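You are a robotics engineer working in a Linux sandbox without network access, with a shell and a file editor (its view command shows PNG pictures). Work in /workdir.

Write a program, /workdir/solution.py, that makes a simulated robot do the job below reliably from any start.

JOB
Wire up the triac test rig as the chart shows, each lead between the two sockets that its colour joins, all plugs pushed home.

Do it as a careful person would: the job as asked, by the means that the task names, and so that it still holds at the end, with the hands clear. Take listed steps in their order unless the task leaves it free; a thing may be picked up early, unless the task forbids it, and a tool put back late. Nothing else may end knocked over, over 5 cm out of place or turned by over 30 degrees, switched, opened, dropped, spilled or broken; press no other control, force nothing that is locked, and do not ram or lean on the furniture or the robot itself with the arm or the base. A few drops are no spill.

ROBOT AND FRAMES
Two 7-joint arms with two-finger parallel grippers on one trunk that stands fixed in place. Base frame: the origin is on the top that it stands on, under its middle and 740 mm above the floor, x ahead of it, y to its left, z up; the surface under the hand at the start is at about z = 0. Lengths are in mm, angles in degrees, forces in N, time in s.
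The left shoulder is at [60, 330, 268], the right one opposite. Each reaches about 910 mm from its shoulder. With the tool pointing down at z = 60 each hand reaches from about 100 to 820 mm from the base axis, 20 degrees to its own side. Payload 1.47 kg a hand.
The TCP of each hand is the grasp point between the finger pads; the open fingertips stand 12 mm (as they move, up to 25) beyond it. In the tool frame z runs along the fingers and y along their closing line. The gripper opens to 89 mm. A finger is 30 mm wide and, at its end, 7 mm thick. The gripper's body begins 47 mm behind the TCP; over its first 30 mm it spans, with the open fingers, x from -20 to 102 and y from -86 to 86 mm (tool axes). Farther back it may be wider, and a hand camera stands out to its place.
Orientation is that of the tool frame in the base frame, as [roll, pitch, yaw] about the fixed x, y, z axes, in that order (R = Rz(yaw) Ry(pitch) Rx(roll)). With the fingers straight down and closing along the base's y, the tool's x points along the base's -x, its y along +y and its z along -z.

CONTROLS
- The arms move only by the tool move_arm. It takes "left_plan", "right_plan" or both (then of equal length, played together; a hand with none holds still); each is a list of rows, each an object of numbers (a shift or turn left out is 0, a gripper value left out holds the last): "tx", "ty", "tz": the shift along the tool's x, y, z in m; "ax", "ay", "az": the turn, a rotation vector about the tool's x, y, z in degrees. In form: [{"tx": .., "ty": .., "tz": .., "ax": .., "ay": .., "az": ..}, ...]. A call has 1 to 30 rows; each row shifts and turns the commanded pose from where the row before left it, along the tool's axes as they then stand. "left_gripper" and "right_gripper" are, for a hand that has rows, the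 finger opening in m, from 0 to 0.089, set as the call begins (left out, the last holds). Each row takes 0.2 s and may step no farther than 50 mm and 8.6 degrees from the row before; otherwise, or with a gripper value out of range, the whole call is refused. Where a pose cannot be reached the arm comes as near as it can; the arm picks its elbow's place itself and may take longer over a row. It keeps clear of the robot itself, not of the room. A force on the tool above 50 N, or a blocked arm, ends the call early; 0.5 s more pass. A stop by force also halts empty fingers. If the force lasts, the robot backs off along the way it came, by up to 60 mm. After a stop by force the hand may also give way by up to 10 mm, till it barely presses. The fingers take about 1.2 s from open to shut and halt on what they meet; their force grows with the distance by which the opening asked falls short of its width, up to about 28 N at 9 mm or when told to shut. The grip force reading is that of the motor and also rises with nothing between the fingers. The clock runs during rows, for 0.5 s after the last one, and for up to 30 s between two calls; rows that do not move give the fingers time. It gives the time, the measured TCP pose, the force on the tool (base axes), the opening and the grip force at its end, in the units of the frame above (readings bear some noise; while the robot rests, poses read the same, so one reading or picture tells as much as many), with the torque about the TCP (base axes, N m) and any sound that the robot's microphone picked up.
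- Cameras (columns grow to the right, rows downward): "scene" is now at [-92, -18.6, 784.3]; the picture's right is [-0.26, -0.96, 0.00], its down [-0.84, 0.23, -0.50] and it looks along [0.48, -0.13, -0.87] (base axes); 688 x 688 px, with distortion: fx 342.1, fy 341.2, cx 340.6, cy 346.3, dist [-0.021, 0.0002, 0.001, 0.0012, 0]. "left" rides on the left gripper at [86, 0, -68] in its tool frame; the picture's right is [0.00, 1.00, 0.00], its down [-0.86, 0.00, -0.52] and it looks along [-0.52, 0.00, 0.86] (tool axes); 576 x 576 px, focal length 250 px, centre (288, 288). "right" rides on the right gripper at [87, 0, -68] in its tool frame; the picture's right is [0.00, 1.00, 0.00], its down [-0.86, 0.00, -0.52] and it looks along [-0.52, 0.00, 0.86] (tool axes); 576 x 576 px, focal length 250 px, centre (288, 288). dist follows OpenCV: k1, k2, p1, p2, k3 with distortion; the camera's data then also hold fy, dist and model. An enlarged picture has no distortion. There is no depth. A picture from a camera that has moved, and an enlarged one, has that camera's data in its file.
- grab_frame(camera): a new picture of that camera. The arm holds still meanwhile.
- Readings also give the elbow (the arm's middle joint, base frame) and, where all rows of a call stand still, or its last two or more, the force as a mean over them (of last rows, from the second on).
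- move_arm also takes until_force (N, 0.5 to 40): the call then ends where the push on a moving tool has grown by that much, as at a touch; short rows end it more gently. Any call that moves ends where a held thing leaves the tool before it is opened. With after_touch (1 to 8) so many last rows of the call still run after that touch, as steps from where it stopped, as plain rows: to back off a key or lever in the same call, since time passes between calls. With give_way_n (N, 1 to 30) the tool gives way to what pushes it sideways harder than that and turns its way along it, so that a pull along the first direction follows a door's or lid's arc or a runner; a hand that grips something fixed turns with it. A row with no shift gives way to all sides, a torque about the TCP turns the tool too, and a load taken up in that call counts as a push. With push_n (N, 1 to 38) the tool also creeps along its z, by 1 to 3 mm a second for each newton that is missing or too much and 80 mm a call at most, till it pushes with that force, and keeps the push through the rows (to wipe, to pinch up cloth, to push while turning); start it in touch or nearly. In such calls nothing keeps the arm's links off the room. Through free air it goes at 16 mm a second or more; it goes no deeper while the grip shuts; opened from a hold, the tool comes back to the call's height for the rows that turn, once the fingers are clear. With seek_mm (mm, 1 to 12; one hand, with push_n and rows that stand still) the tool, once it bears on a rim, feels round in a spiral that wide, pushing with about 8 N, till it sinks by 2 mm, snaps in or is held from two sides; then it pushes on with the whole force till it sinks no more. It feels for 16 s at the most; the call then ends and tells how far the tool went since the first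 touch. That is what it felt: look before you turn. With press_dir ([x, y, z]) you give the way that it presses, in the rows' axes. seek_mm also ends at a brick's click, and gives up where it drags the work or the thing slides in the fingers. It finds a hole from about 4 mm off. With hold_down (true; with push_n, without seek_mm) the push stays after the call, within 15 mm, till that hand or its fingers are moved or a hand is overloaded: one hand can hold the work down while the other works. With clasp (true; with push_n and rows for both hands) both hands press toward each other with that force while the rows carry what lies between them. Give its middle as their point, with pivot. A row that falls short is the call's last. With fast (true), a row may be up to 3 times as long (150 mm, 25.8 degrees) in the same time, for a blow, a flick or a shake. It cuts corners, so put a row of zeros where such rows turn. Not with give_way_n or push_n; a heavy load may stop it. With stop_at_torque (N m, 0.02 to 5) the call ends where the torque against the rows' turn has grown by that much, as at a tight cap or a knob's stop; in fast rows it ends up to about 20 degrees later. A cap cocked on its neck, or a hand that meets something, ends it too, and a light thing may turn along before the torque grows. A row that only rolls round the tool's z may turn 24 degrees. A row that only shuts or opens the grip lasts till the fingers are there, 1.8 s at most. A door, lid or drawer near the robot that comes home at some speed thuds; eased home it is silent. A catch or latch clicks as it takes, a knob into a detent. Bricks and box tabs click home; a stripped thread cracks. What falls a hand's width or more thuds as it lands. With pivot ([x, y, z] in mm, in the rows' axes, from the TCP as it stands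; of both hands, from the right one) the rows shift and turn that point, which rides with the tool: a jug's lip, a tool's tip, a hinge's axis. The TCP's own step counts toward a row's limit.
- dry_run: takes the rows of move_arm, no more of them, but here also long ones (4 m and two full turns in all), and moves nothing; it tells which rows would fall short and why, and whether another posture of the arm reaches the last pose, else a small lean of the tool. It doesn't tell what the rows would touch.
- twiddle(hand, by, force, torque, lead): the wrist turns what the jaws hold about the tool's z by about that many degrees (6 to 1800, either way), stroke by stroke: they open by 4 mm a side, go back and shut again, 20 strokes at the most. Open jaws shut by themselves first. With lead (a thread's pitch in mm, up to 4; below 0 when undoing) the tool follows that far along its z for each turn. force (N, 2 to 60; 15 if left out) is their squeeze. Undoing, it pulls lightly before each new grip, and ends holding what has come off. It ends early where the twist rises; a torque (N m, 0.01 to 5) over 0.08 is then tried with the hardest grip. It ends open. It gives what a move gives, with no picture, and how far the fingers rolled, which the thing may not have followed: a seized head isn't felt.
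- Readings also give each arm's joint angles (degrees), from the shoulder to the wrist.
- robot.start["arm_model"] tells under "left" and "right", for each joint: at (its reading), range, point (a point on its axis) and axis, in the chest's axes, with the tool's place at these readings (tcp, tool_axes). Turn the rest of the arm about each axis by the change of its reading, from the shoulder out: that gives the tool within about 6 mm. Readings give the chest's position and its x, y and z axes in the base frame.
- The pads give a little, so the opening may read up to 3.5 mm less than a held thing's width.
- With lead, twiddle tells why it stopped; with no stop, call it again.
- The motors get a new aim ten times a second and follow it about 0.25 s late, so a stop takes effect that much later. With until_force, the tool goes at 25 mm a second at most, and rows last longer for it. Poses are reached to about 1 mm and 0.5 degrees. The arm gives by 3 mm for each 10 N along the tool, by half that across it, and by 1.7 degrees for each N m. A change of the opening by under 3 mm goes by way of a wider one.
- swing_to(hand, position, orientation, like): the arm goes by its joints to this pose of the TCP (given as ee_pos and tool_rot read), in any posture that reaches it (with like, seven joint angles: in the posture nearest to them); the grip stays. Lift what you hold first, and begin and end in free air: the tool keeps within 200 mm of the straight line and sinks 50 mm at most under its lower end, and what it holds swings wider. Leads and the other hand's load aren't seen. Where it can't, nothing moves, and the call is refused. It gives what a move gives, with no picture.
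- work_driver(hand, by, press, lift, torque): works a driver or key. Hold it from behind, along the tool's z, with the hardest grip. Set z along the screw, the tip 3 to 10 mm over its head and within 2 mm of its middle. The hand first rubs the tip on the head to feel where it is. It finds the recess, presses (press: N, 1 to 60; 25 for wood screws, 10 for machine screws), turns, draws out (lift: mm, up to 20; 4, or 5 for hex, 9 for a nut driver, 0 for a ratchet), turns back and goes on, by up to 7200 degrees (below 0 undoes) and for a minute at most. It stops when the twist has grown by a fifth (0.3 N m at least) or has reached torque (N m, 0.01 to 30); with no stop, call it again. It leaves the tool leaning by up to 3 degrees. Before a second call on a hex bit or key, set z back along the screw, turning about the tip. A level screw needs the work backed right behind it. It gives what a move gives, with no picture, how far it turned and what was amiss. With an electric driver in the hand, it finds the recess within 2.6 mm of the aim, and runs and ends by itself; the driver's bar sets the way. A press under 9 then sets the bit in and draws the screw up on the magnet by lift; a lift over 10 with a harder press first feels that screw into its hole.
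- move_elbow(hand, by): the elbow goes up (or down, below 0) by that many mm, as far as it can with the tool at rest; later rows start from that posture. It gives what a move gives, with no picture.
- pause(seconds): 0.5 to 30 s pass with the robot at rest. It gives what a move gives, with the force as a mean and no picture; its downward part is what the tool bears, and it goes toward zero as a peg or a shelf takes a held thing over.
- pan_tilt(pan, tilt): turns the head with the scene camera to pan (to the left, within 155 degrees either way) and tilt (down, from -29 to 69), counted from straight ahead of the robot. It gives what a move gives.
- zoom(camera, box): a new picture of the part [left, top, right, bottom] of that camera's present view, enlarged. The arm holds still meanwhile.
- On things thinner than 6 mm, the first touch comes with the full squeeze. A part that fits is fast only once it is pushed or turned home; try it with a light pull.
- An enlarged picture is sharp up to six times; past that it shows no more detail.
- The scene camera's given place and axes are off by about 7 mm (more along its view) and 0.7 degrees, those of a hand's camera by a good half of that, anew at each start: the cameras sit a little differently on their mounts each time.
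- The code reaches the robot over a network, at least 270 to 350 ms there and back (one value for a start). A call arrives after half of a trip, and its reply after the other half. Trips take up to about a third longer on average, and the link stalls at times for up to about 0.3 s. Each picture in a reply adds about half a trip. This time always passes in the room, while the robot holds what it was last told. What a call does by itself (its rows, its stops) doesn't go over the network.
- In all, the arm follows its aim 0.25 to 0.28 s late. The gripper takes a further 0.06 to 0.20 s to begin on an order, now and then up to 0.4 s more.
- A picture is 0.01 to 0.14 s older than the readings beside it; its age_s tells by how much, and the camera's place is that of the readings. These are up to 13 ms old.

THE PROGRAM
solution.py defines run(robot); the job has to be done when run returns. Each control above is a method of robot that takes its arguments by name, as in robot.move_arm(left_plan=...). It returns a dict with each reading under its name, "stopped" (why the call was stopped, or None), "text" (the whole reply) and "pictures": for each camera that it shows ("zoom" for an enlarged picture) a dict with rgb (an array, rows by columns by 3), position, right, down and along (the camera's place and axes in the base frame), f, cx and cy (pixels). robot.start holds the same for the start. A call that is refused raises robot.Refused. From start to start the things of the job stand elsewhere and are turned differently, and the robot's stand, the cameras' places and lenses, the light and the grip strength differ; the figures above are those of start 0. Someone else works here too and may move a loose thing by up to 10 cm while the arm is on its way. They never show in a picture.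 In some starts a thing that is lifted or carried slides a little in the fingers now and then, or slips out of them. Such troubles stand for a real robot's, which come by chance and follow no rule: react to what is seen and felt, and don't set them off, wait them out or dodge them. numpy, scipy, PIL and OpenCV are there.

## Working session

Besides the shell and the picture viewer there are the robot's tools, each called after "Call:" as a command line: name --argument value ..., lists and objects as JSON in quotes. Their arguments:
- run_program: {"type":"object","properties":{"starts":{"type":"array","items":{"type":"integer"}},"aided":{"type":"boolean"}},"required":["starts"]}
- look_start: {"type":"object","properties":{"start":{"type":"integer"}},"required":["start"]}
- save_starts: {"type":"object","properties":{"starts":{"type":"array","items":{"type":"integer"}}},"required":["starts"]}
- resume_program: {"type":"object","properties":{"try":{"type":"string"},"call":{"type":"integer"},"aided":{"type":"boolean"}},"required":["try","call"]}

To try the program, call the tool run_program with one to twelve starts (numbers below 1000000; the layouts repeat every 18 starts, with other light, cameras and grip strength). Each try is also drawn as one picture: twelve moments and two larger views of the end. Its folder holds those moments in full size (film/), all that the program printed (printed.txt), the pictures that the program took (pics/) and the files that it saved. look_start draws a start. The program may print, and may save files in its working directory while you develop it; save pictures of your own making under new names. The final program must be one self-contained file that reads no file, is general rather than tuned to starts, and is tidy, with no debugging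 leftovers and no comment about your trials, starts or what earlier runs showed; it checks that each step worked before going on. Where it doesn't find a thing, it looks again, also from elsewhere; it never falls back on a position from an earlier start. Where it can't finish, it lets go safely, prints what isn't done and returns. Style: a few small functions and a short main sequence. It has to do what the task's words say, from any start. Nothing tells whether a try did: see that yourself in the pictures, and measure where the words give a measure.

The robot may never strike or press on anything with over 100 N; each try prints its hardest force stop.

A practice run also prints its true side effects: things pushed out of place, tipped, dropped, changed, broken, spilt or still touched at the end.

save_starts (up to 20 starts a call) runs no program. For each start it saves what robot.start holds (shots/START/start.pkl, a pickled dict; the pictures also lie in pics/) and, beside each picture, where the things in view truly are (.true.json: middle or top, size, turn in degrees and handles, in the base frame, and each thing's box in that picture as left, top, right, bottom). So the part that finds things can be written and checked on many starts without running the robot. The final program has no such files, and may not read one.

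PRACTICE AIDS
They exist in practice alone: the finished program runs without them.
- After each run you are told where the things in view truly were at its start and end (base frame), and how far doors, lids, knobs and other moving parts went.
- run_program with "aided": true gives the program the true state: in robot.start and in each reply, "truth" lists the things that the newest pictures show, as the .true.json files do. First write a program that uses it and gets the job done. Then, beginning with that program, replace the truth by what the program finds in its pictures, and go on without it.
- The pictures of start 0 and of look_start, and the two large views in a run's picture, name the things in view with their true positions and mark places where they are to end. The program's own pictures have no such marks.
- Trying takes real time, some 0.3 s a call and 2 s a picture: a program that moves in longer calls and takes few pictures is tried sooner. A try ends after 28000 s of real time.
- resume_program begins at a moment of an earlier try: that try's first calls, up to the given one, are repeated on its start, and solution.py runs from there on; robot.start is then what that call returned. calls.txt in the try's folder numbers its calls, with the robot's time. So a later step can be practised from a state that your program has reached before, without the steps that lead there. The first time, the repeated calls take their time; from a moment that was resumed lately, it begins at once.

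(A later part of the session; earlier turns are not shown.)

```bash
cd /workdir && for k in 2 3; do echo == $k; grep -v "glance\|before\|settle none" runs/017_start$k/log.txt | cut -c1-200 | tail -n +2; done
```

```text
== 2
[45 81] LEAD blue []
[52 97]   plug blue [305. 130.   6.] h160 crowd 0.00 ['0049', '0052'] err [ 0.1 -0.5  0. ] tilt 90/90 yaw 70/70
[52 97]   plug blue [318. 166.   6.] h160 crowd 0.05 ['0049', '0052'] err [ 0.3 -0.3  0. ] tilt 90/90 yaw 70/70
[52 97]   PICK 0.2s left ('[305. 130.   6.] h160', 'toolz', [0.0, 0.0, -1.0], 'q', array([  61.,  -30.,  -21.,  150.,  -12.,   59., -151.]))
[57 105]   plug blue [305. 130.   6.] h160 crowd 0.00 ['0049', '0052', '0057'] err [-0.  -0.8  0. ] tilt 90/90 yaw 70/70
[60 111]   gripped 12.2 27.4 F [ 0.1 -0.8 -0.4]
[60 111]  CATCH right
[73 149]   hanging 0.9s [402. -18. 165.] h279 [0.95, 0.96, 0.91] ['0067', '0070', '0073'] err [ 0.3  0.1 -0.8] tilt 3/3 yaw 9/6
[76 154]   hanging 0.5s [402. -18. 165.] h279 [0.95, 0.96, 0.91, 1.0] ['0067', '0070', '0073', '0076'] err [ 0.4  0.2 -0.8] tilt 3/3 yaw 9/6
[80 160]   INHAND caught right err [ 0.9 -0.2 -1.3] tilt 3/3 yaw 9/9 open 12.1 27.7
[80 160]  HANDOVER left
[83 168]  CATCH left
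[93 181]   hanging 0.8s [400. -29. 165.] h26 [0.96, 0.94, 0.97] ['0087', '0090', '0093'] err [ 0.6 -0.1 -0.2] tilt 16/16 yaw 26/27
[96 187]   hanging 0.4s [401. -29. 166.] h115 [0.96, 0.93, 0.96, 1.0] ['0087', '0090', '0093', '0096'] err [ 0.2 -0.2  0.1] tilt 16/16 yaw 25/27
[100 193]   INHAND caught left err [ 1.3 -0.4  0.2] tilt 16/16 yaw 25/25 open 11.8 27.4
[100 193]  PLUGIN right
[103 200]   INHAND over right err [ 0.6 -0.4 -1.3] tilt 0/1 yaw 89/89 open 12.1 28.1
[105 203]     move_arm {'until_force': 3} row 5 (right hand): the force on the tool changed by as much as was a []
[106 206]     move_arm {'push_n': 22, 'give_way_n': 2}  ['heard: snap']
[106 206]   PUSH True [ 0.7  0.6 -0.7] F [-2.2 -0.8 18.7] open 12.1
[110 214]  PLUGIN left
[113 220]   INHAND over left err [ 1.1 -0.6  1. ] tilt 0/1 yaw 89/89 open 11.8 28.3
[115 223]     move_arm {'until_force': 3} row 5 (left hand): the force on the tool changed by as much as was as []
[116 226]     move_arm {'push_n': 22, 'give_way_n': 2}  ['heard: snap']
[116 226]   PUSH True [ 0.8  0.5 -1.7] F [-1.3  1.6 20.1] open 11.8
[120 236] LEAD green [6, 8]
[126 246]   plug green [203.  61.   6.] h184 crowd 0.00 ['0123', '0126'] err [-0.7 -0.6  0. ] tilt 90/91 yaw 4/4
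[126 246]   plug green [202.  26.   6.] h179 crowd 0.00 ['0123', '0126'] err [-0.4 -0.6  0. ] tilt 90/90 yaw 89/89
[126 246]   PICK 0.2s left ('[203.  61.   6.] h184', 'toolz', [0.0, 0.0, -1.0], 'q', array([  62.,  -31.,    0.,  152.,    0.,   59., -114.]))
[131 255]   plug green [203.  61.   6.] h184 crowd 0.00 ['0123', '0126', '0131'] err [-0.8 -0.8  0. ] tilt 90/91 yaw 4/4
[134 261]   gripped 12.0 28.3 F [ 0.5 -0.6  0.5]
[134 261]  CATCH right
[147 298]   hanging 0.9s [379. -16. 169.] h290 [0.97, 0.98, 0.75] ['0141', '0144', '0147'] err [-0.5 -0.  -0.5] tilt 27/28 yaw 20/14
[150 303]   hanging 0.4s [379. -15. 169.] h291 [0.96, 0.97, 0.75, 0.62] ['0141', '0144', '0147', '0150'] err [ 1.8  0.  11. ] tilt 26/28 yaw 21/36
[154 309]   INHAND caught right no truth open 12.8 28.0
[154 309]  HANDOVER left
[157 318]  CATCH left
[167 330]   hanging 0.8s [445. -40. 161.] h115 [0.97, 0.97, 0.99] ['0161', '0164', '0167'] err [ 0.7  0.3 -0.8] tilt 17/16 yaw 24/29
[170 336]   hanging 0.5s [445. -40. 161.] h116 [0.97, 0.96, 0.98, 1.0] ['0161', '0164', '0167', '0170'] err [ 0.7  0.2 -0.7] tilt 17/16 yaw 26/29
[174 342]   INHAND caught left err [1.7 0.1 4.4] tilt 17/17 yaw 26/25 open 12.0 27.8
[174 342]  PLUGIN right
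[177 348]   INHAND over right no truth open 12.8 27.8
[179 352]     move_arm {'until_force': 3} row 6 (right hand): the force on the tool changed by as much as was a []
[182 360]   PUSH False [ 3.2 -7.6 -1.1] F [-1.8 -8.4 18.4] open 12.2
[184 364] PRINT green lead: the plug does not go home
[184 364]  HANDOVER right
[187 372]  CATCH right
[197 384]   hanging 0.8s [386.  -3. 210.] h84 [0.67, 0.93, 0.12] ['0191', '0194', '0197'] err [-0.2  0.4  1. ] tilt 53/53 yaw 61/63
[200 391]   hanging 0.4s [386.  -3. 209.] h84 [0.69, 0.93, 0.12, 1.0] ['0191', '0194', '0197', '0200'] err [0.4 0.3 0.9] tilt 53/53 yaw 63/63
[200 391] PRINT green lead: the plug is not seen to hang still
[202 397]  CATCH right
[212 411]   hanging 0.7s [386.  -4. 210.] h84 [0.67, 0.92, 0.16] ['0206', '0209', '0212'] err [-1.1  0.2  1.2] tilt 53/53 yaw 61/63
[215 417]   hanging 0.4s [386.  -3. 209.] h84 [0.67, 0.93, 0.13, 0.99] ['0206', '0209', '0212', '0215'] err [-0.2  0.3  1.1] tilt 53/53 yaw 62/63
[215 417] PRINT green lead: the plug is not seen to hang still
[217 423]  CATCH right
[227 437]   hanging 0.7s [386.  -4. 210.] h84 [0.67, 0.92, 0.11] ['0221', '0224', '0227'] err [-1.1  1.2 -0.4] tilt 54/53 yaw 76/63
[230 443]   hanging 0.4s [386.  -3. 210.] h84 [0.68, 0.93, 0.1, 1.0] ['0221', '0224', '0227', '0230'] err [-0.1  0.3  1. ] tilt 53/53 yaw 63/63
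[230 443] PRINT green lead: the plug is not seen to hang still
[232 449]  CATCH right
[234 452] l, colour)
    ~~~~~~~~~^^^^^^^^^^^^^^
  File "solution.py", line 1229, in g
    t = time.process_time(); r = f(*a, **k)
                                 ~^^^^^^^^^
  File "solution.py", line 1155, in wire_lead
    advance(cell, colour)
    ~~~~~~~^^^^^^^^^^^^^^
  File "solution.py", line 1134, in advance
    catch(cell, holding[0].other, colour)
    ~~~~~^^^^^^^^^^^^^^^^^^^^^^^^^^^^^^^^
  File "solution.py", line 1229, in g
    t = time.process_time(); r = f(*a, **k)
                                 ~^^^^^^^^^
  File "solution.py", line 975, in catch
    plug, views = see_hanging(cell, arm, colour)
                  ~~~~~~~~~~~^^^^^^^^^^^^^^^^^^^
  File "solution.py", line 960, in see_hanging
    views = [arm.snap(spot, 115)]
             ~~~~~~~~^^^^^^^^^^^
  File "solution.py", line 1215, in _s
    v = _snap(self, spot, half); v.tag = '%04d' % _N[0]
  File "solution.py", line 307, in snap
    self.play([{}])
    ~~~~~~~~~^^^^^^
  File "solution.py", line 1261, in _pl
    return _play(self, rows, **o)
  File "solution.py", line 294, in play
    return self.cell.play({self: rows}, **options)
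           ~~~~~~~~~~~~~~^^^^^^^^^^^^^^^^^^^^^^^^^
  File "solution.py", line 467, in play
    stopped = self.call("move_arm", **part, **options)["stopped"]
              ~~~~~~~~~^^^^^^^^^^^^^^^^^^^^^^^^^^^^^^^
  File "solution.py", line 1197, in _c
    if self.reply['time_s'] > CAP: raise Cap('time cap')
                                   ^^^^^^^^^^^^^^^^^^^^^
<run_path>.Cap: time cap

== 3
[41 76] LEAD blue []
[48 92]   plug blue [212. 144.   6.] h181 crowd 0.00 ['0045', '0048'] err [-0.6 -1.4  0. ] tilt 90/90 yaw 1/0
[48 92]   plug blue [212. 182.   6.] h180 crowd 0.00 ['0045', '0048'] err [-0.7 -1.3  0. ] tilt 90/90 yaw 0/0
[48 92]   PICK 1.8s left ('[212. 144.   6.] h181', 'toolz', [0.42, 0.0, -0.91], 'q', array([  33.,  -18.,   -1.,  142.,   13.,   78., -153.]))
[53 101]   plug blue [212. 144.   6.] h180 crowd 0.00 ['0045', '0048', '0053'] err [-0.6 -1.4  0. ] tilt 90/90 yaw 0/0
[56 108]   gripped 12.3 27.6 F [0.5 0.3 0.6]
[56 108]  CATCH right
[69 145]   hanging 0.9s [399. -18. 160.] h265 [0.95, 0.96, 0.89] ['0063', '0066', '0069'] err [-0.2  0.4  0. ] tilt 2/3 yaw 85/86
[72 151]   hanging 0.4s [399. -18. 160.] h265 [0.95, 0.96, 0.89, 0.98] ['0063', '0066', '0069', '0072'] err [-0.2  0.5  0.1] tilt 2/3 yaw 85/86
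[76 156]   INHAND caught right err [0.1 0.1 0.8] tilt 2/3 yaw 85/85 open 12.2 27.9
[76 156]  HANDOVER left
[79 165]  CATCH left
[89 177]   hanging 0.9s [398. -25. 167.] h21 [0.95, 0.81, 0.97] ['0083', '0086', '0089'] err [-0.1  0.7  1.1] tilt 28/29 yaw 22/19
[92 183]   hanging 0.5s [398. -25. 167.] h112 [0.95, 0.83, 0.97, 0.99] ['0083', '0086', '0089', '0092'] err [-0.1 -1.2  0.8] tilt 28/29 yaw 21/19
[96 189]   INHAND caught left err [ 1.  -0.1  1.4] tilt 28/29 yaw 21/21 open 12.0 27.8
[96 189]  PLUGIN right
[99 196]   INHAND over right err [0.1 0.4 0.6] tilt 0/0 yaw 8/8 open 12.2 28.2
[101 199]     move_arm {'until_force': 3} row 3 (right hand): the force on the tool changed by as much as was a []
[102 204]     move_arm {'push_n': 9, 'seek_mm': 6} row 2 (right hand): it sank and bears again, or is held from two side ['the right tool went since the first touch: [-0.6, -2.4, -10.7]']
[103 207]     move_arm {'push_n': 22, 'give_way_n': 2}  ['heard: snap']
[103 207]   PUSH True [ 0.7 -2.3 -0.5] F [-1.8 -0.5 22.7] open 12.2
[107 215]  PLUGIN left
[110 220]   INHAND over left err [1.2 0.1 0.8] tilt 0/1 yaw 8/8 open 12.0 27.4
[112 224]     move_arm {'until_force': 3} row 4 (left hand): the force on the tool changed by as much as was as []
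[113 227]     move_arm {'push_n': 9, 'seek_mm': 6} row 2 (left hand): it sank and bears again, or is held from two sides ['touch: [-1.2, 1.7, -9.6]']
[114 230]     move_arm {'push_n': 22, 'give_way_n': 2}  ['heard: snap']
[114 230]   PUSH True [ 0.1  1.3 -1.1] F [-2.2  3.3 24.6] open 12.0
[118 241] LEAD green [6, 8]
[124 251]   plug green [150. -26.   6.] h152 crowd 0.00 ['0121', '0124'] err [ 0.4 -1.   0. ] tilt 90/90 yaw 62/61
[124 251]   plug green [168.   7.   6.] h152 crowd 0.00 ['0121', '0124'] err [-0.3 -0.4  0. ] tilt 90/90 yaw 62/61
[124 251]   PICK 0.2s left ('[150. -26.   6.] h152', 'toolz', [0.0, 0.0, -1.0], 'q', array([ 76., -17.,   0., 141.,   0.,  56.,  48.]))
[129 263]   plug green [150. -26.   6.] h152 crowd 0.00 ['0121', '0124', '0129'] err [ 0.4 -0.7  0. ] tilt 90/90 yaw 62/61
[132 270]   gripped 12.2 28.1 F [0.  0.1 0.4]
[132 270]  CATCH right
[145 304]   hanging 0.8s [436.   1. 187.] h263 [0.87, 0.97, 0.79] ['0139', '0142', '0145'] err [-0.5 -0.6 -1.9] tilt 53/54 yaw 1/0
[145 304] PRINT green lead: the plug hangs turned out of the hand's reach
[146 307]  CATCH right
[156 321]   hanging 0.9s [436.   1. 187.] h263 [0.86, 0.97, 0.78] ['0150', '0153', '0156'] err [-0.5 -0.5 -1.8] tilt 53/54 yaw 89/0
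[156 321] PRINT green lead: the plug hangs turned out of the hand's reach
[157 324]  CATCH right
[167 337]   hanging 0.9s [436.   1. 187.] h263 [0.86, 0.97, 0.77] ['0161', '0164', '0167'] err [-0.5 -0.5 -1.9] tilt 53/54 yaw 90/0
[167 337] PRINT green lead: the plug hangs turned out of the hand's reach
[168 340]  CATCH right
[178 354]   hanging 0.8s [436.   0. 187.] h263 [0.86, 0.97, 0.8] ['0172', '0175', '0178'] err [-0.3 -0.5 -1.5] tilt 53/54 yaw 89/0
[178 354] PRINT green lead: the plug hangs turned out of the hand's reach
[179 356]  CATCH right
[189 370]   hanging 1.0s [436.   0. 188.] h264 [0.86, 0.97, 0.8] ['0183', '0186', '0189'] err [-0.4 -0.4 -1.3] tilt 53/54 yaw 89/0
[189 370] PRINT green lead: the plug hangs turned out of the hand's reach
[190 373]  CATCH right
[200 386]   hanging 0.9s [436.   1. 187.] h263 [0.86, 0.97, 0.79] ['0194', '0197', '0200'] err [-0.6 -0.5 -2. ] tilt 53/54 yaw 1/0
[200 386] PRINT green lead: the plug hangs turned out of the hand's reach
[201 390] PRINT Not done: the red, yellow, green, purple, black lead.
```

```bash
cd /workdir && cat dev/v.py && python dev/v.py 017_start3 3 420 139 142 145 129 83 86 && cp /tmp/a.png /tmp/b.png && python dev/v.py 017_start2 4 400 131 141 144 150 154 161 191 194; for k in 4 9 14; do echo == $k; grep -v "glance\|before\|settle none\|^ \|  plug " runs/017_start$k/log.txt | cut -c1-170 | tail -n +2; done
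```

```text
import sys,cv2,numpy as np,glob,os
run=sys.argv[1]; cols=int(sys.argv[2]); size=int(sys.argv[3]); ims=[]
if os.path.exists('/tmp/a.png'): os.remove('/tmp/a.png')
for t in sys.argv[4:]:
    r=run
    if ':' in t: r,t=t.split(':'); r=run.split('_')[0]+'_start'+r
    fs=sorted(glob.glob(f'/workdir/runs/{r}/v[0-9]*.png')); f=next((f for f in fs if int(f[-8:-4])>=int(t)),fs[-1])
    im=cv2.resize(cv2.imread(f),(size,size),interpolation=cv2.INTER_AREA); cv2.putText(im,r.split('t')[-1]+':'+str(int(f[-8:-4])),(4,18),0,.6,(0,0,255),2); ims.append(im)
while len(ims)%cols: ims.append(ims[0]*0)
cv2.imwrite('/tmp/a.png',np.vstack([np.hstack(ims[i:i+cols]) for i in range(0,len(ims),cols)]))
== 4
[41 75] LEAD blue []
[48 90]   PICK 0.2s left ('[167.   0.   6.] h199', 'toolz', [0.0, 0.0, -1.0], 'q', array([ 72., -21.,   0., 145.,   0.,  56., -89.]))
[56 104]   gripped 12.2 28.2 F [-0.4  0.7 -0.1]
[56 104]  CATCH right
[69 140]   hanging 1.1s [383. -18. 166.] h323 [0.95, 0.96, 0.93] ['0063', '0066', '0069'] err [-1.4 -1.3 -1.1] tilt 4/5 yaw 53/57
[72 146]   hanging 0.4s [383. -18. 166.] h321 [0.95, 0.96, 0.92, 0.98] ['0063', '0066', '0069', '0072'] err [-1.5 -1.5 -0.7] tilt 4/5 yaw 51/57
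[76 152]   INHAND caught right err [-3.3  0.4  1.7] tilt 4/4 yaw 51/51 open 12.0 28.0
[76 152]  HANDOVER left
[79 161]  CATCH left
[89 173]   hanging 0.8s [419. -27. 166.] h136 [0.96, 0.96, 0.97] ['0083', '0086', '0089'] err [ 1.2 -0.7 -1.1] tilt 11/12 yaw 46/50
[92 178]   hanging 0.4s [419. -27. 166.] h46 [0.96, 0.96, 0.97, 1.0] ['0083', '0086', '0089', '0092'] err [ 1.1 -1.1  0.7] tilt 11/12 yaw 46/50
[96 184]   INHAND caught left err [0.3 0.5 9.1] tilt 11/12 yaw 46/47 open 11.9 28.0
[96 184]  PLUGIN right
[99 191]   INHAND over right err [-3.4  0.   2.2] tilt 0/2 yaw 83/83 open 12.0 27.9
[101 194]     move_arm {'until_force': 3} row 3 (right hand): the force on the tool changed by as much as was a []
[102 200]     move_arm {'push_n': 9, 'seek_mm': 6} row 2 (right hand): it sank and bears again, or is held from two side ['the right tool went since the first touch: [0.4
[103 202]     move_arm {'push_n': 22, 'give_way_n': 2}  ['heard: snap']
[103 202]   PUSH True [-0.3 -3.7  2.9] F [-0.8  0.9 20.3] open 12.0
[107 210]  PLUGIN left
[110 215]   INHAND over left err [ 0.1 -0.4  9.3] tilt 0/2 yaw 83/83 open 11.9 27.9
[112 219]     move_arm {'until_force': 3} row 3 (left hand): the force on the tool changed by as much as was as []
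[113 234]     move_arm {'push_n': 9, 'seek_mm': 6} row 2 (left hand): it sank and bears again, or is held from two sides ['touch: [1.7, 8.9, -11.4]']
[114 237]     move_arm {'push_n': 22, 'give_way_n': 2}  ['heard: snap']
[114 237]   PUSH True [ 2.7  9.3 -0.7] F [-1.2  2.3 21.3] open 11.9
[118 248] LEAD green [6, 8]
[124 257]   PICK 1.0s left None
[125 262]   PICK 0.3s right ('[255. -26.   6.] h200', 'toolz', [0.66, -0.24, -0.71], 'q', array([  30.,   22.,    4.,  103.,   22.,   94., -152.]))
[133 280]   gripped 13.0 27.8 F [0.5 0.4 0.7]
[133 280]  CATCH left
[146 321]   hanging 0.9s [403. -17. 152.] h107 [0.96, 0.97, 0.97] ['0140', '0143', '0146'] err [ 0.6 -0.8 -0.8] tilt 3/4 yaw 17/16
[149 326]   hanging 0.4s [403. -17. 152.] h107 [0.95, 0.97, 0.97, 1.0] ['0140', '0143', '0146', '0149'] err [ 0.6 -0.9 -0.6] tilt 3/4 yaw 17/16
[153 332]   INHAND caught left err [ 0.2  0.  -0.5] tilt 3/4 yaw 17/17 open 12.3 28.3
[153 332]  HANDOVER right
[156 341]  CATCH right
[166 354]   hanging 0.9s [414.  -3. 173.] h302 [0.83, 0.76, 0.72] ['0160', '0163', '0166'] err [-0.3 -2.3 -1.2] tilt 36/36 yaw 32/32
[169 360]   hanging 0.5s [414.  -3. 173.] h300 [0.81, 0.77, 0.71, 0.98] ['0160', '0163', '0166', '0169'] err [-0.2 -2.4 -1.1] tilt 36/36 yaw 31/32
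[169 360] PRINT green lead: the plug is not seen to hang still
[171 365]  CATCH right
[181 379]   hanging 0.9s [414.  -3. 173.] h298 [0.84, 0.76, 0.7] ['0175', '0178', '0181'] err [-0.4 -2.2 -0.9] tilt 36/36 yaw 29/32
[184 384]   hanging 0.4s [414.  -3. 173.] h298 [0.82, 0.78, 0.7, 0.98] ['0175', '0178', '0181', '0184'] err [-0.3 -2.3 -0.9] tilt 36/36 yaw 29/32
[184 384] PRINT green lead: the plug is not seen to hang still
[186 390]  CATCH right
[196 404]   hanging 0.8s [414.  -3. 173.] h299 [0.84, 0.77, 0.71] ['0190', '0193', '0196'] err [-0.5 -2.2 -0.9] tilt 36/36 yaw 30/32
[199 410]   hanging 0.4s [414.  -3. 173.] h300 [0.85, 0.78, 0.71, 0.96] ['0190', '0193', '0196', '0199'] err [-0.5 -2.3 -0.8] tilt 36/36 yaw 30/32
[199 410] PRINT green lead: the plug is not seen to hang still
[201 415]  CATCH right
[211 429]   hanging 0.9s [414.  -3. 173.] h303 [0.82, 0.77, 0.73] ['0205', '0208', '0211'] err [-0.7 -2.2 -1.2] tilt 36/36 yaw 33/32
[214 435]   hanging 0.5s [414.  -3. 173.] h300 [0.81, 0.78, 0.72, 0.98] ['0205', '0208', '0211', '0214'] err [-0.6 -2.5 -0.9] tilt 36/36 yaw 30/32
[214 435] PRINT green lead: the plug is not seen to hang still
[216 440]  CATCH right
[224 453] line 1155, in wire_lead
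<run_path>.Cap: time cap

== 9
[6 9] REFUSED swing_to swing_to was refused: it found no way there; nothing moved
[7 9] REFUSED swing_to swing_to was refused: it found no way there; nothing moved
[8 9] REFUSED swing_to swing_to was refused: it found no way there; nothing moved
[9 9] REFUSED swing_to swing_to was refused: it found no way there; nothing moved
[10 9] REFUSED swing_to swing_to was refused: it found no way there; nothing moved
[11 9] REFUSED swing_to swing_to was refused: it found no way there; nothing moved
[12 9] REFUSED swing_to swing_to was refused: it found no way there; nothing moved
[53 82] survey rig [ 363.4 -186.7   48. ] wall -592.0 chart [ 597.5 -199.3  112.9] [-0.3 -0.4 -5.1 -0.5  0.4  0.2] [ 3.9 -2.9 -1.8 -0.7 -0.6  0. ] {'red': [(0.76, 162.0, 
[53 82] LEAD blue []
[60 98]   PICK 0.3s left ('[ 92. -40.  75.] h202', 'toolz', [0.0, 0.0, -1.0], 'q', array([ 87., -19.,   0., 131.,  -3.,  69., -69.]))
[65 105] PRINT blue lead: the plug is no longer where it was seen
[91 159]   PICK 0.2s left ('[115. -67.   4.] h201', 'toolz', [0.42, 0.0, -0.91], 'q', array([  63.,  -10.,   -0.,  137.,   29.,   58., -112.]))
[99 172]   gripped 12.0 28.2 F [-0.7  0.2  0.4]
[99 172]  CATCH right
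[112 208]   hanging 0.9s [399. -21. 161.] h265 [0.97, 0.96, 0.97] ['0106', '0109', '0112'] err [-0.3 -0.6  1.2] tilt 2/2 yaw 85/86
[115 214]   hanging 0.4s [399. -21. 161.] h267 [0.97, 0.96, 0.97, 1.0] ['0106', '0109', '0112', '0115'] err [-0.3 -0.4  1.3] tilt 2/2 yaw 86/86
[119 219]   INHAND caught right err [-0.1  0.1  1.5] tilt 2/2 yaw 87/87 open 12.1 27.9
[119 219]  HANDOVER left
[122 228]  CATCH left
[132 240]   hanging 1.1s [399. -17. 167.] h109 [0.92, 0.88, 0.95] ['0126', '0129', '0132'] err [-0.2 -1.   0.9] tilt 26/26 yaw 19/18
[135 246]   hanging 0.4s [399. -17. 167.] h107 [0.92, 0.9, 0.96, 1.0] ['0126', '0129', '0132', '0135'] err [-0.1 -1.3  1. ] tilt 26/26 yaw 17/18
[139 252]   INHAND caught left err [-0.2 -0.7  0.2] tilt 26/26 yaw 17/18 open 12.2 27.7
[139 252]  PLUGIN right
[142 258]   INHAND over right err [ 0.8 -0.2  2.3] tilt 1/0 yaw 1/1 open 12.1 28.0
[144 262]     move_arm {'until_force': 3} row 3 (right hand): the force on the tool changed by as much as was a []
[145 270]     move_arm {'push_n': 9, 'seek_mm': 6} row 2 (right hand): it sank and bears again, or is held from two side ['the right tool went since the first touch: [-0.
[146 273]     move_arm {'push_n': 22, 'give_way_n': 2}  ['heard: snap']
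[146 273]   PUSH True [-0.5 -2.2 -1.1] F [-1.  -1.4 19. ] open 12.1
[150 281]  PLUGIN left
[153 286]   INHAND over left err [ 0.4 -0.2 -0.2] tilt 0/1 yaw 1/1 open 12.2 27.4
[155 290]     move_arm {'until_force': 3} row 5 (left hand): the force on the tool changed by as much as was as []
[156 292]     move_arm {'push_n': 22, 'give_way_n': 2}  ['heard: snap']
[156 292]   PUSH True [-0.4 -0.2 -0.1] F [-1.1  0.2 18.5] open 12.2
[160 304] LEAD green [6, 8]
[166 313]   PICK 0.3s left ('[282.  -3.   4.] h187', 'toolz', [0.42, 0.0, -0.91], 'q', array([  39.,    5.,    3.,  118.,   18.,   73., -138.]))
[174 327]   gripped 12.1 28.2 F [ 0.4  0.3 -0.4]
[174 327]  CATCH right
[187 365]   hanging 0.9s [386. -13. 158.] h233 [0.89, 0.95, 0.72] ['0181', '0184', '0187'] err [ 0.8 -0.1  1. ] tilt 3/4 yaw 53/57
[190 370]   hanging 0.4s [386. -13. 158.] h322 [0.89, 0.96, 0.7, 0.99] ['0181', '0184', '0187', '0190'] err [ 0.8 -1.1  0.1] tilt 4/4 yaw 52/57
[194 376]   INHAND caught right err [ 0.7  0.3 -0.2] tilt 4/4 yaw 52/52 open 12.1 28.3
[194 376]  HANDOVER left
[197 385]  CATCH left
[207 397]   hanging 0.7s [418. -32. 170.] h58 [0.96, 0.95, 0.97] ['0201', '0204', '0207'] err [ 0.4 -0.5  1.1] tilt 25/25 yaw 58/55
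[210 402]   hanging 0.4s [418. -32. 170.] h58 [0.97, 0.95, 0.97, 1.0] ['0201', '0204', '0207', '0210'] err [ 0.6 -0.5  1. ] tilt 25/25 yaw 59/55
[214 408]   INHAND caught left err [-0.2  0.2  1. ] tilt 25/25 yaw 59/58 open 11.8 27.7
[214 408]  PLUGIN right
[217 415]   INHAND over right err [ 0.1  0.1 -0.1] tilt 0/0 yaw 1/1 open 12.1 28.0
[219 418]     move_arm {'until_force': 3} row 4 (right hand): the force on the tool changed by as much as was a []
[220 422]     move_arm {'push_n': 9, 'seek_mm': 6} row 2 (right hand): it sank and bears again, or is held from two side ['the right tool went since the first touch: [-0.
[221 424]     move_arm {'push_n': 22, 'give_way_n': 2}  ['heard: snap']
[221 424]   PUSH True [ 0.4 -1.4 -0.5] F [-1.   2.6 21.4] open 12.1
[225 432]  PLUGIN left
[228 438]   INHAND over left err [ 0.  -0.3  0.8] tilt 0/1 yaw 1/1 open 11.8 28.3
[230 441]     move_arm {'until_force': 3} row 4 (left hand): the force on the tool changed by as much as was as []
[231 444]     move_arm {'push_n': 9, 'seek_mm': 6} row 2 (left hand): it sank and bears again, or is held from two sides ['touch: [0.0, 0.1, -5.1]']
[232 446]     move_arm {'push_n': 22, 'give_way_n': 2}  ['heard: snap']
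[232 446]   PUSH True [-0.1 -0.1  0.1] F [-1.8  0.5 19.4] open 11.8
[234 452]     wire_lead(cell, colour)
<run_path>.Cap: time cap

== 14
[41 74] LEAD blue []
[48 90]   PICK 0.3s left ('[143.  59.   3.] h211', 'toolz', [0.42, 0.0, -0.91], 'q', array([  52.,  -34.,   -4.,  157.,   22.,   64., -112.]))
[55 103]     move_arm {'until_force': 5} row 3 (left hand): the force on the tool changed by as much as was as []
[57 106]   gripped 12.0 21.0 F [-0.1 -0.4  0.3]
[57 106]  CATCH right
[70 142]   hanging 1.1s [389. -18. 162.] h244 [0.96, 0.96, 0.97] ['0064', '0067', '0070'] err [-1.4 -0.8  2. ] tilt 10/11 yaw 64/67
[73 149]   hanging 0.5s [389. -18. 162.] h244 [0.96, 0.96, 0.97, 0.98] ['0064', '0067', '0070', '0073'] err [-1.2 -0.9  2. ] tilt 10/11 yaw 64/67
[77 155]   INHAND caught right err [-0.4  0.3  1.2] tilt 10/10 yaw 64/65 open 11.6 21.3
[77 155]  HANDOVER left
[80 163]  CATCH left
[90 176]   hanging 0.8s [406. -28. 170.] h95 [0.94, 0.89, 0.96] ['0084', '0087', '0090'] err [ 0.4 -0.5 -0.8] tilt 27/27 yaw 6/5
[93 181]   hanging 0.4s [406. -28. 169.] h95 [0.94, 0.88, 0.96, 0.98] ['0084', '0087', '0090', '0093'] err [ 0.6 -0.4 -0.8] tilt 27/27 yaw 7/5
[97 187]   INHAND caught left err [1.5 0.3 1. ] tilt 27/28 yaw 7/7 open 12.0 20.2
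[97 187]  PLUGIN right
[100 194]   INHAND over right err [-0.5  0.2  2.2] tilt 0/1 yaw 88/88 open 11.6 21.5
[102 197]     move_arm {'until_force': 3} row 3 (right hand): the force on the tool changed by as much as was a []
[103 200]     move_arm {'push_n': 9, 'seek_mm': 6} row 2 (right hand): it sank and bears again, or is held from two side ['the right tool went since the first touch: [-0.
[104 203]     move_arm {'push_n': 22, 'give_way_n': 2}  ['heard: snap']
[104 203]   PUSH True [ 0.5 -1.7  0.3] F [-3.3  0.  21. ] open 11.6
[108 211]  PLUGIN left
[111 216]   INHAND over left err [ 1.3 -0.3  0.8] tilt 0/1 yaw 88/88 open 12.0 20.8
[113 220]     move_arm {'until_force': 3} row 4 (left hand): the force on the tool changed by as much as was as []
[114 224]     move_arm {'push_n': 9, 'seek_mm': 6} row 2 (left hand): it sank and bears again, or is held from two sides ['touch: [-0.5, 2.0, -9.9]']
[115 226]     move_arm {'push_n': 22, 'give_way_n': 2}  ['heard: snap']
[115 226]   PUSH True [ 0.7  2.  -1.8] F [-1.3  0.  21. ] open 12.0
[119 237] LEAD green [6, 8]
[125 246]   PICK 0.2s left ('[265.  92.   6.] h180', 'toolz', [0.0, 0.0, -1.0], 'q', array([  49.,  -28.,    0.,  151.,    0.,   58., -131.]))
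[133 260]   gripped 11.8 20.8 F [-0.8 -0.2 -0.2]
[133 260]  CATCH right
[146 298]   hanging 1.0s [386. -15. 163.] h237 [0.96, 0.95, 0.72] ['0140', '0143', '0146'] err [-1.  -1.3  1.1] tilt 3/4 yaw 57/59
[149 304]   hanging 0.4s [387. -16. 163.] h327 [0.96, 0.95, 0.72, 0.97] ['0140', '0143', '0146', '0149'] err [-1.2 -1.2 -1.1] tilt 3/4 yaw 56/59
[153 310]   INHAND caught right err [-2.   0.5  1.2] tilt 3/3 yaw 57/57 open 12.2 21.5
[153 310]  HANDOVER left
[156 319]  CATCH left
[166 332]   hanging 1.1s [418. -30. 163.] h49 [0.96, 0.96, 0.96] ['0160', '0163', '0166'] err [ 0.7 -1.1  0.3] tilt 12/12 yaw 48/51
[169 337]   hanging 0.4s [418. -30. 164.] h50 [0.96, 0.96, 0.96, 0.98] ['0160', '0163', '0166', '0169'] err [ 0.6 -1.   0.4] tilt 12/12 yaw 49/51
[173 343]   INHAND caught left err [0.1 0.1 2.3] tilt 12/11 yaw 49/49 open 12.2 20.7
[173 343]  PLUGIN right
[176 350]   INHAND over right err [-2.7  0.4  1.3] tilt 0/0 yaw 88/88 open 12.2 20.4
[178 353]     move_arm {'until_force': 3} row 3 (right hand): the force on the tool changed by as much as was a []
[179 357]     move_arm {'push_n': 9, 'seek_mm': 6} row 2 (right hand): it sank and bears again, or is held from two side ['the right tool went since the first touch: [0.1
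[180 359]     move_arm {'push_n': 22, 'give_way_n': 2}  ['heard: snap']
[180 359]   PUSH True [ 0.4 -0.5  2.4] F [-3.9 -0.4 22. ] open 12.2
[184 367]  PLUGIN left
[187 373]   INHAND over left err [ 0.1 -0.3  2.3] tilt 0/1 yaw 88/87 open 12.2 20.9
[189 376]     move_arm {'until_force': 3} row 3 (left hand): the force on the tool changed by as much as was as []
[190 385]     move_arm {'push_n': 9, 'seek_mm': 6} row 2 (left hand): it sank and bears again, or is held from two sides ['touch: [1.1, 4.1, -10.7]']
[191 388]     move_arm {'push_n': 22, 'give_way_n': 2}  ['heard: snap']
[191 388]   PUSH True [ 1.3  3.7 -0.8] F [-1.3 -0.3 19.5] open 12.2
[195 399] LEAD red [6, 7, 8, 9]
[201 414]   PICK 0.4s right ('[ 339. -296.    6.] h168', 'toolz', [0.0, 0.0, -1.0], 'q', array([-13., -38.,  18., 155.,  13.,  62.,   8.]))
[209 431]   gripped 12.0 20.7 F [0.6 1.  0.3]
[209 431]  CATCH left
[212 452] Traceback (most recent call last):
<run_path>.Cap: time cap
```

View /tmp/b.png

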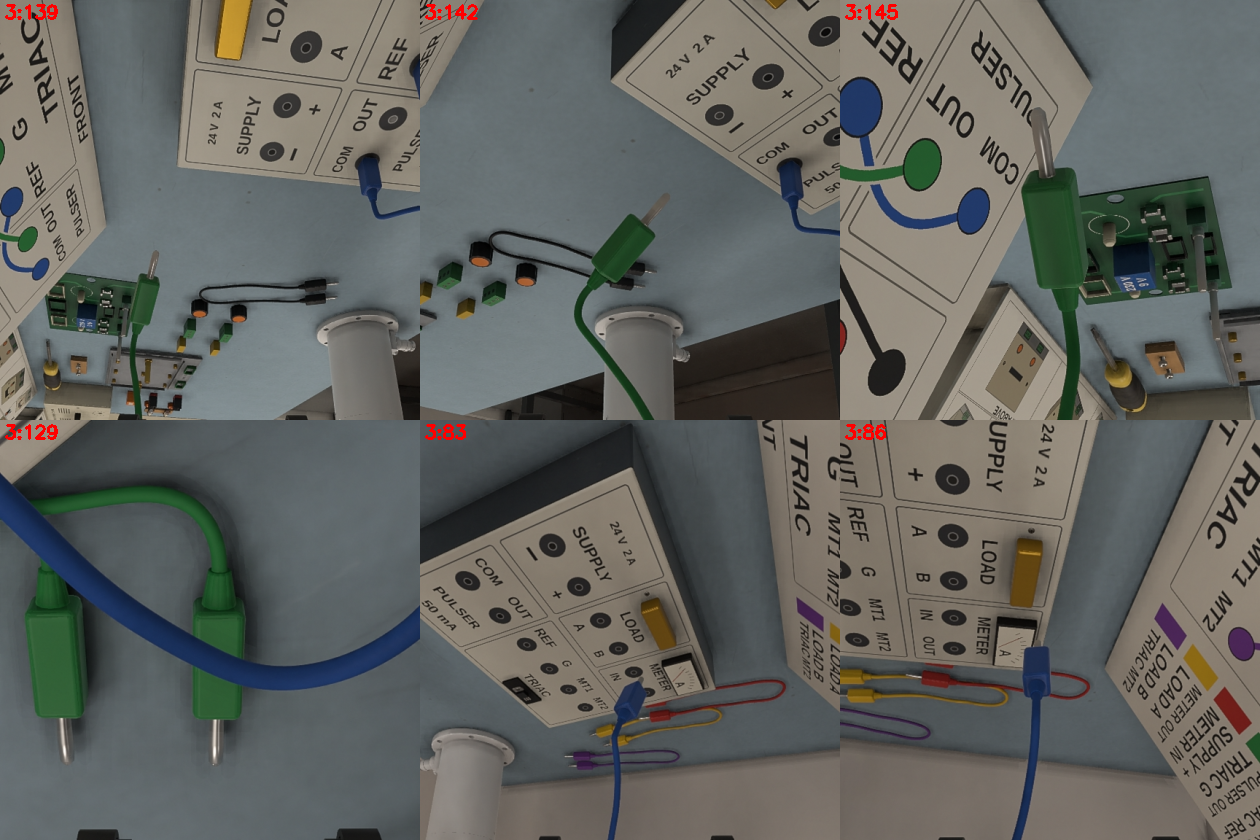

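View /tmp/a.png

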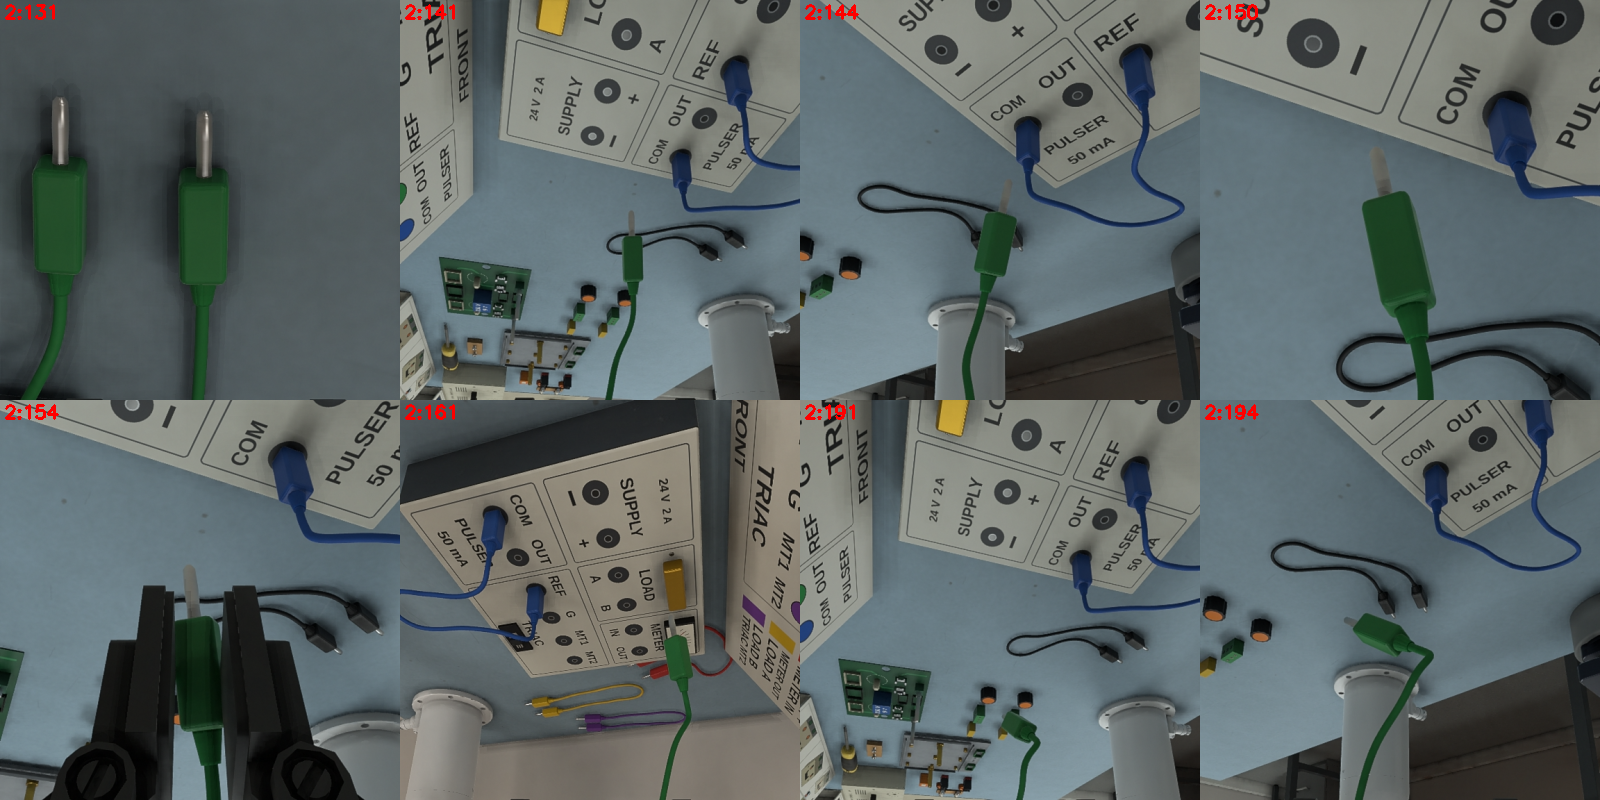

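```bash
cd /workdir && for k in 0 2 3 4 9 14; do f=$(ls runs/017_start$k/v*.png | head -1); l=$(ls runs/017_start$k/v*.png | tail -1); echo $k $(stat -c %y $f | cut -c12-19) $(stat -c %y $l | cut -c12-19) $(stat -c %y runs/017_start$k/film.png | cut -c12-19); done; cat dev/lib.py; cat dev/t_kin.py; ls runs/017_start0 | head -30; nproc; free -g
```

```text
0 20:13:47 20:27:28 00:00:00
2 20:13:47 20:26:18 00:00:00
3 20:14:01 20:22:44 00:00:00
4 20:13:46 20:25:52 00:00:00
9 20:14:08 20:26:02 00:00:00
14 20:13:43 20:25:17 00:00:00
import sys,time,glob,pickle; sys.path.insert(0,'/workdir/dev')
exec(''.join(open(f).read() for f in sorted(glob.glob('/workdir/src/*.py'))))
np.set_printoptions(precision=1,suppress=True,linewidth=170)
def load(f): return pickle.load(open(f,'rb'))
def tile(ims,cols,out='/tmp/a.png',size=None):
    ims=[np.clip(i,0,255).astype(np.uint8) for i in ims]; ims=[np.dstack([i]*3) if i.ndim==2 else i for i in ims]
    if size: ims=[cv2.resize(i,None,fx=size/max(i.shape[:2]),fy=size/max(i.shape[:2]),interpolation=cv2.INTER_AREA) for i in ims]
    h=max(i.shape[0] for i in ims); w=max(i.shape[1] for i in ims)
    ims=[np.pad(i,((0,h-i.shape[0]),(0,w-i.shape[1]),(0,0))) for i in ims]
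    while len(ims)%cols: ims.append(np.zeros_like(ims[0]))
    cv2.imwrite(out,np.vstack([np.hstack(ims[i:i+cols]) for i in range(0,len(ims),cols)])[...,::-1])
def data(s): return load(f'/workdir/runs/{"012" if s<9 else "013"}_start{s}/data.pkl')
def calibrated(s):
    D=data(s); hv=View(D['head'][0],on_hand=False)
    hs=see_sockets(hv,np.array([380.,-160,PANEL]),(220,320),1.0); rig=compose(rows_pose(hs),Pose(-SOCKETS.mean(0),np.eye(3)))
    S=[(v,see_sockets(v,rig.at,(110,150),.5)) for v in (View(D['cal%d'%k][0]) for k in range(3))]
    lf,rig=calibrate(S,rig,False)
    hf,_=calibrate([(hv,hs)],rig,True)
    v=View(D['calr'][0]); rf,_=calibrate([(v,see_sockets(v,rig.at,(110,150),.5))],rig,True)
    V={k:View(p,hf if k.startswith('head') else rf if k.startswith(('right','calr')) else lf,not k.startswith('head')) for k,(p,_) in D.items()}
    W={c:np.median(V[c].colours(sheet(rig.at,X,Y,(60,100),4)),(0,1)) for c in('cal0','calr','head')}
    for k,v in V.items(): v.white=W['head' if k.startswith('head') else 'calr' if k.startswith(('right','calr')) else 'cal0']
    return D,V,rig,(lf,rf,hf)
def true_plugs(s):
    import json
    T={}
    D=data(s); lists=[r.get('truth',[]) for _,r in D.values()]+[json.load(open(f'/workdir/shots/{s}/pics/000_{c}.true.json'))['things'] for c in('scene','left','right')]
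    for l in lists:
        for t in l:
            if t['name'].endswith(' plug'):
                a=np.radians(t['yaw']+270); T[tuple(np.round(np.array(t['centre'])[:2]/6))]=(t['name'].split()[0],np.array(t['centre']),np.array([np.cos(a),np.sin(a),0]),t['tilt'])
    return list(T.values())
def lview(run,n):
    import os
    while not os.path.exists(f'/workdir/runs/{run}/v{n:04d}.png'): n+=1
    pic,fix,white,spot,truth=load(f'/workdir/runs/{run}/v{n:04d}.pkl'); pic['rgb']=cv2.imread(f'/workdir/runs/{run}/v{n:04d}.png')[...,::-1].copy()
    v=View(pic,fix,white=white); v.spot,v.truth,v.tag=spot,truth,'%04d'%n; return v
def overlay(v,colour,pose,half=36):
    ray=unit(pose.at-v.at); side=unit(np.cross(ray,Z)); pts=sheet(pose.at,np.cross(side,ray),-side,(half,half),.2)
    im=v.colours(pts)*1.4; g=outside(pose,v.at,unit(pts-v.at).reshape(-1,3)).reshape(im.shape[:2]); m=np.dstack([v.like(colour,pts)*255]*3)
    for i in (im,m): i[np.abs(g)<.1]=(255,0,255)
    return np.vstack([im,m])
# kinematic dry run of the whole job with a fake robot
exec(open('/workdir/dev/t_plan0.py').read().split("if __name__")[0])
rng=np.random.default_rng(int(sys.argv[2]) if len(sys.argv)>2 else 0)
def setq(c,arm,q):
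    p=arm.links(q)[1]; s=arm.side
    c.reply={**c.reply,s+'_joint angles':q,s+'_ee_pos':p.at,s+'_tool_rot':Rotation.from_matrix(p.axes).as_euler('xyz',True)}
STAT={}
def call(c,name,**k):
    c.reply={**c.reply,'stopped':None,'text':'snap'}
    if name=='swing_to': setq(c,getattr(c,k['hand']),np.array(k['like'])); STAT['t']+=3
    if name=='move_arm':
        n=max(len(k.get(a.side+'_plan',[])) for a in c.arms); STAT['t']+=.2*n+.9
        for i in range(n):
            for a in c.arms:
                rows=k.get(a.side+'_plan')
                if not rows or not rows[i]: continue
                r=list(rows[i].values()); g=compose(a.pose,Pose(np.array(r[:3])*1000,spin(np.radians(r[3:])))); q=a.solve(a.joints,g,12)
                if q is None or (q<LOW-3).any() or (q>HIGH+3).any(): print('   !! short',STAT['step'],a.side,a.joints.round()); raise Setback('short')
                setq(c,a,q); rm=a.room([q],20)
                if rm<-4 and STAT.get('said')!=STAT['step']: STAT['said']=STAT['step']; print('   !! room %.0f'%rm,STAT['step'],a.side,a.pose.at.round(),q.round())
            ends=[a.plug for a in c.arms if a.hold]+[in_socket(c,m,0) for m in c.wiring[STAT['colour']] if m in c.plugged]
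            if len(ends)==2:
                d=length(ends[0].at-45*ends[0].axes[:,0]-ends[1].at+45*ends[1].axes[:,0]); STAT['d'][STAT['step']]=max(STAT['d'].get(STAT['step'],0),round(d))
        for a in c.arms:
            if a.side+'_gripper' in k: g=k[a.side+'_gripper']*1000; c.reply[a.side+'_opening']=max(g,12); c.reply[a.side+'_gripper_force']=28*(g==0)
    return c.reply
Cell.call=call
Arm.snap=lambda *a: None
def take(cell,arm,colour,pick):
    arm.swing([pick.posture]); g=compose(pick.plug.pose,pick.hold); arm.move(backed(g,90),g); arm.hold,arm.ready=pick.hold,False; arm.grip(0)
    z=pick.hold.axes; print('  ',colour,arm.side[0],pick.plug.pose.at[:2].round(),'lean %.0f'%np.degrees(np.arcsin(z[0,2])),'flip'*int(z[0,0]<0),'open',pick.opening,end=' ')
HP=[None]
def plug_spots_(*a):
    c=STAT['c']; at=meeting_place(c)+rng.normal(0,[14,14,5]); p=plug_pose(at,rng.uniform(0,360),90); HP[0]=Pose(at,spin(np.radians(rng.normal(0,5,3)))@p.axes); return [HP[0]]
def wrap(n):
    f=globals()[n]
    def g(*a,**k): STAT['step']=n; return f(*a,**k)
    globals()[n]=g
for n in('catch','hand_over','plug_in','unplug','pick_up'): wrap(n)
_cm=Cell.can_move
def cm(c,ways,opening=OPEN):
    r=_cm(c,ways,opening)
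    if not r and VERB:
        paths = in_step([[arm.pose] + way for arm, way in ways.items()], 25)
        P={arm: arm.follow(arm.joints, path[1:]) for arm, path in zip(ways, paths)}
        for a in ways:
            for i,q in enumerate(P[a]):
                o=P[a.other][i] if a.other in P else a.other.joints
                if q is None or (q<LOW).any() or (q>HIGH).any(): print('      no',STAT['step'],a.side,i,len(P[a]),'limit',P[a][i-1].round()); break
                if o is not None and (o>LOW).all() and (o<HIGH).all() and a.room([q],opening,[o])<=0:
                    B=a.balls(q,opening); sp=gaps(B[:,:3],c.obstacles())-B[:,3]; k=sp.argmin()
                    print('      no',STAT['step'],a.side,i,len(P[a]),'room %.0f'%a.room([q],opening,[o]),'obst ball',k,B[k].round(),'%.0f'%sp[k],'other %.0f'%apart(B[None],a.other.balls(o,OPEN)[None]),q.round()); break
    return r
VERB=len(sys.argv)>3
Cell.can_move=cm
_p=print
def print(*a,**k):
    if 'lead:' in str(a[0]):
        STAT['n']=STAT.get('n',0)+1; _p(*a)
        if STAT['n']%2==0: raise StopIteration
    else: _p(*a,**k)
real=(plug_spots,rough_plug,Outline)
class FO:
    def __init__(s,*a): pass
    def match(s,f): return [1]
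fit_hanging=lambda v,c,p,rolls=0:(p,[1,1,1,1])
for s in eval(sys.argv[1]):
    plug_spots,rough_plug,Outline=real
    c,V=fake_cell(s); STAT.update(t=0,d={},c=c); print(s)
    for a in c.arms: setq(c,a,REST[a.side])
    P={}
    for side,spot,cols in(('right',np.array([280,-380,6.]),("red","yellow","purple")),('left',np.array([280,120,6.]),("black","blue","green"))):
        vs=[V[side+'z0'],V[side+'z1']]; note_floor(c,vs)
        for col in cols:
            ps=[settle(c,col,vs,rough_plug(vs,col,h,range(0,-95,-3),'xyzh')) for h in plug_spots(vs[0],col,plug_pose(spot,0),260) if vs[1].sees(h.at+CROSS).all()]
            P[col]=sorted(filter(None,ps),key=lambda p:p.crowding)
    plug_spots,rough_plug,Outline=plug_spots_,(lambda v,c,h,*a:h),FO
    search=lambda c,col:[P[col]]
    for col in lead_order(c):
        STAT['colour']=col
        if not P[col]: print('  ',col,'not in the stored views'); c.plugged.update({m:0 for m in c.wiring[col]}); continue
        STAT['n']=0
        with suppress(StopIteration): wire_lead(c,col)
        print([c.plugged.get(m) for m in c.wiring[col]],flush=True)
        for a in c.arms: a.hold=None; setq(c,a,REST[a.side])
    print('   t',round(STAT['t']),STAT['d'])
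calls.txt
film
film.png
h0106_blue.png
h0116_blue.png
h0181_green.png
h0192_green.png
log.txt
pics
printed.txt
solution.py
state_0041_survey.pkl
v0007.pkl
v0007.png
v0010.pkl
v0010.png
v0013.pkl
v0013.png
v0016.pkl
v0016.png
v0019.pkl
v0019.png
v0022.pkl
v0022.png
v0025.pkl
v0025.png
v0029.pkl
v0029.png
v0032.pkl
v0032.png
2
               total        used        free      shared  buff/cache   available
Mem:               3           0           3           0           0           3
Swap:              0           0           0
```

```bash
cd /workdir && python - <<'E'
import cv2,glob,numpy as np
fs=[]
for k in (0,2,3,4,9,14):
    f=sorted(glob.glob(f'runs/017_start{k}/h*.png'))
    fs.append((k,f[-1]))
ims=[]
for k,f in fs:
    im=cv2.resize(cv2.imread(f),(520,520),interpolation=cv2.INTER_AREA); cv2.putText(im,f'{k} '+f.split('/')[-1],(4,18),0,.6,(0,0,255),2); ims.append(im)
cv2.imwrite('/tmp/a.png',np.vstack([np.hstack(ims[:3]),np.hstack(ims[3:])]))
E
```

```text
(no output)
```

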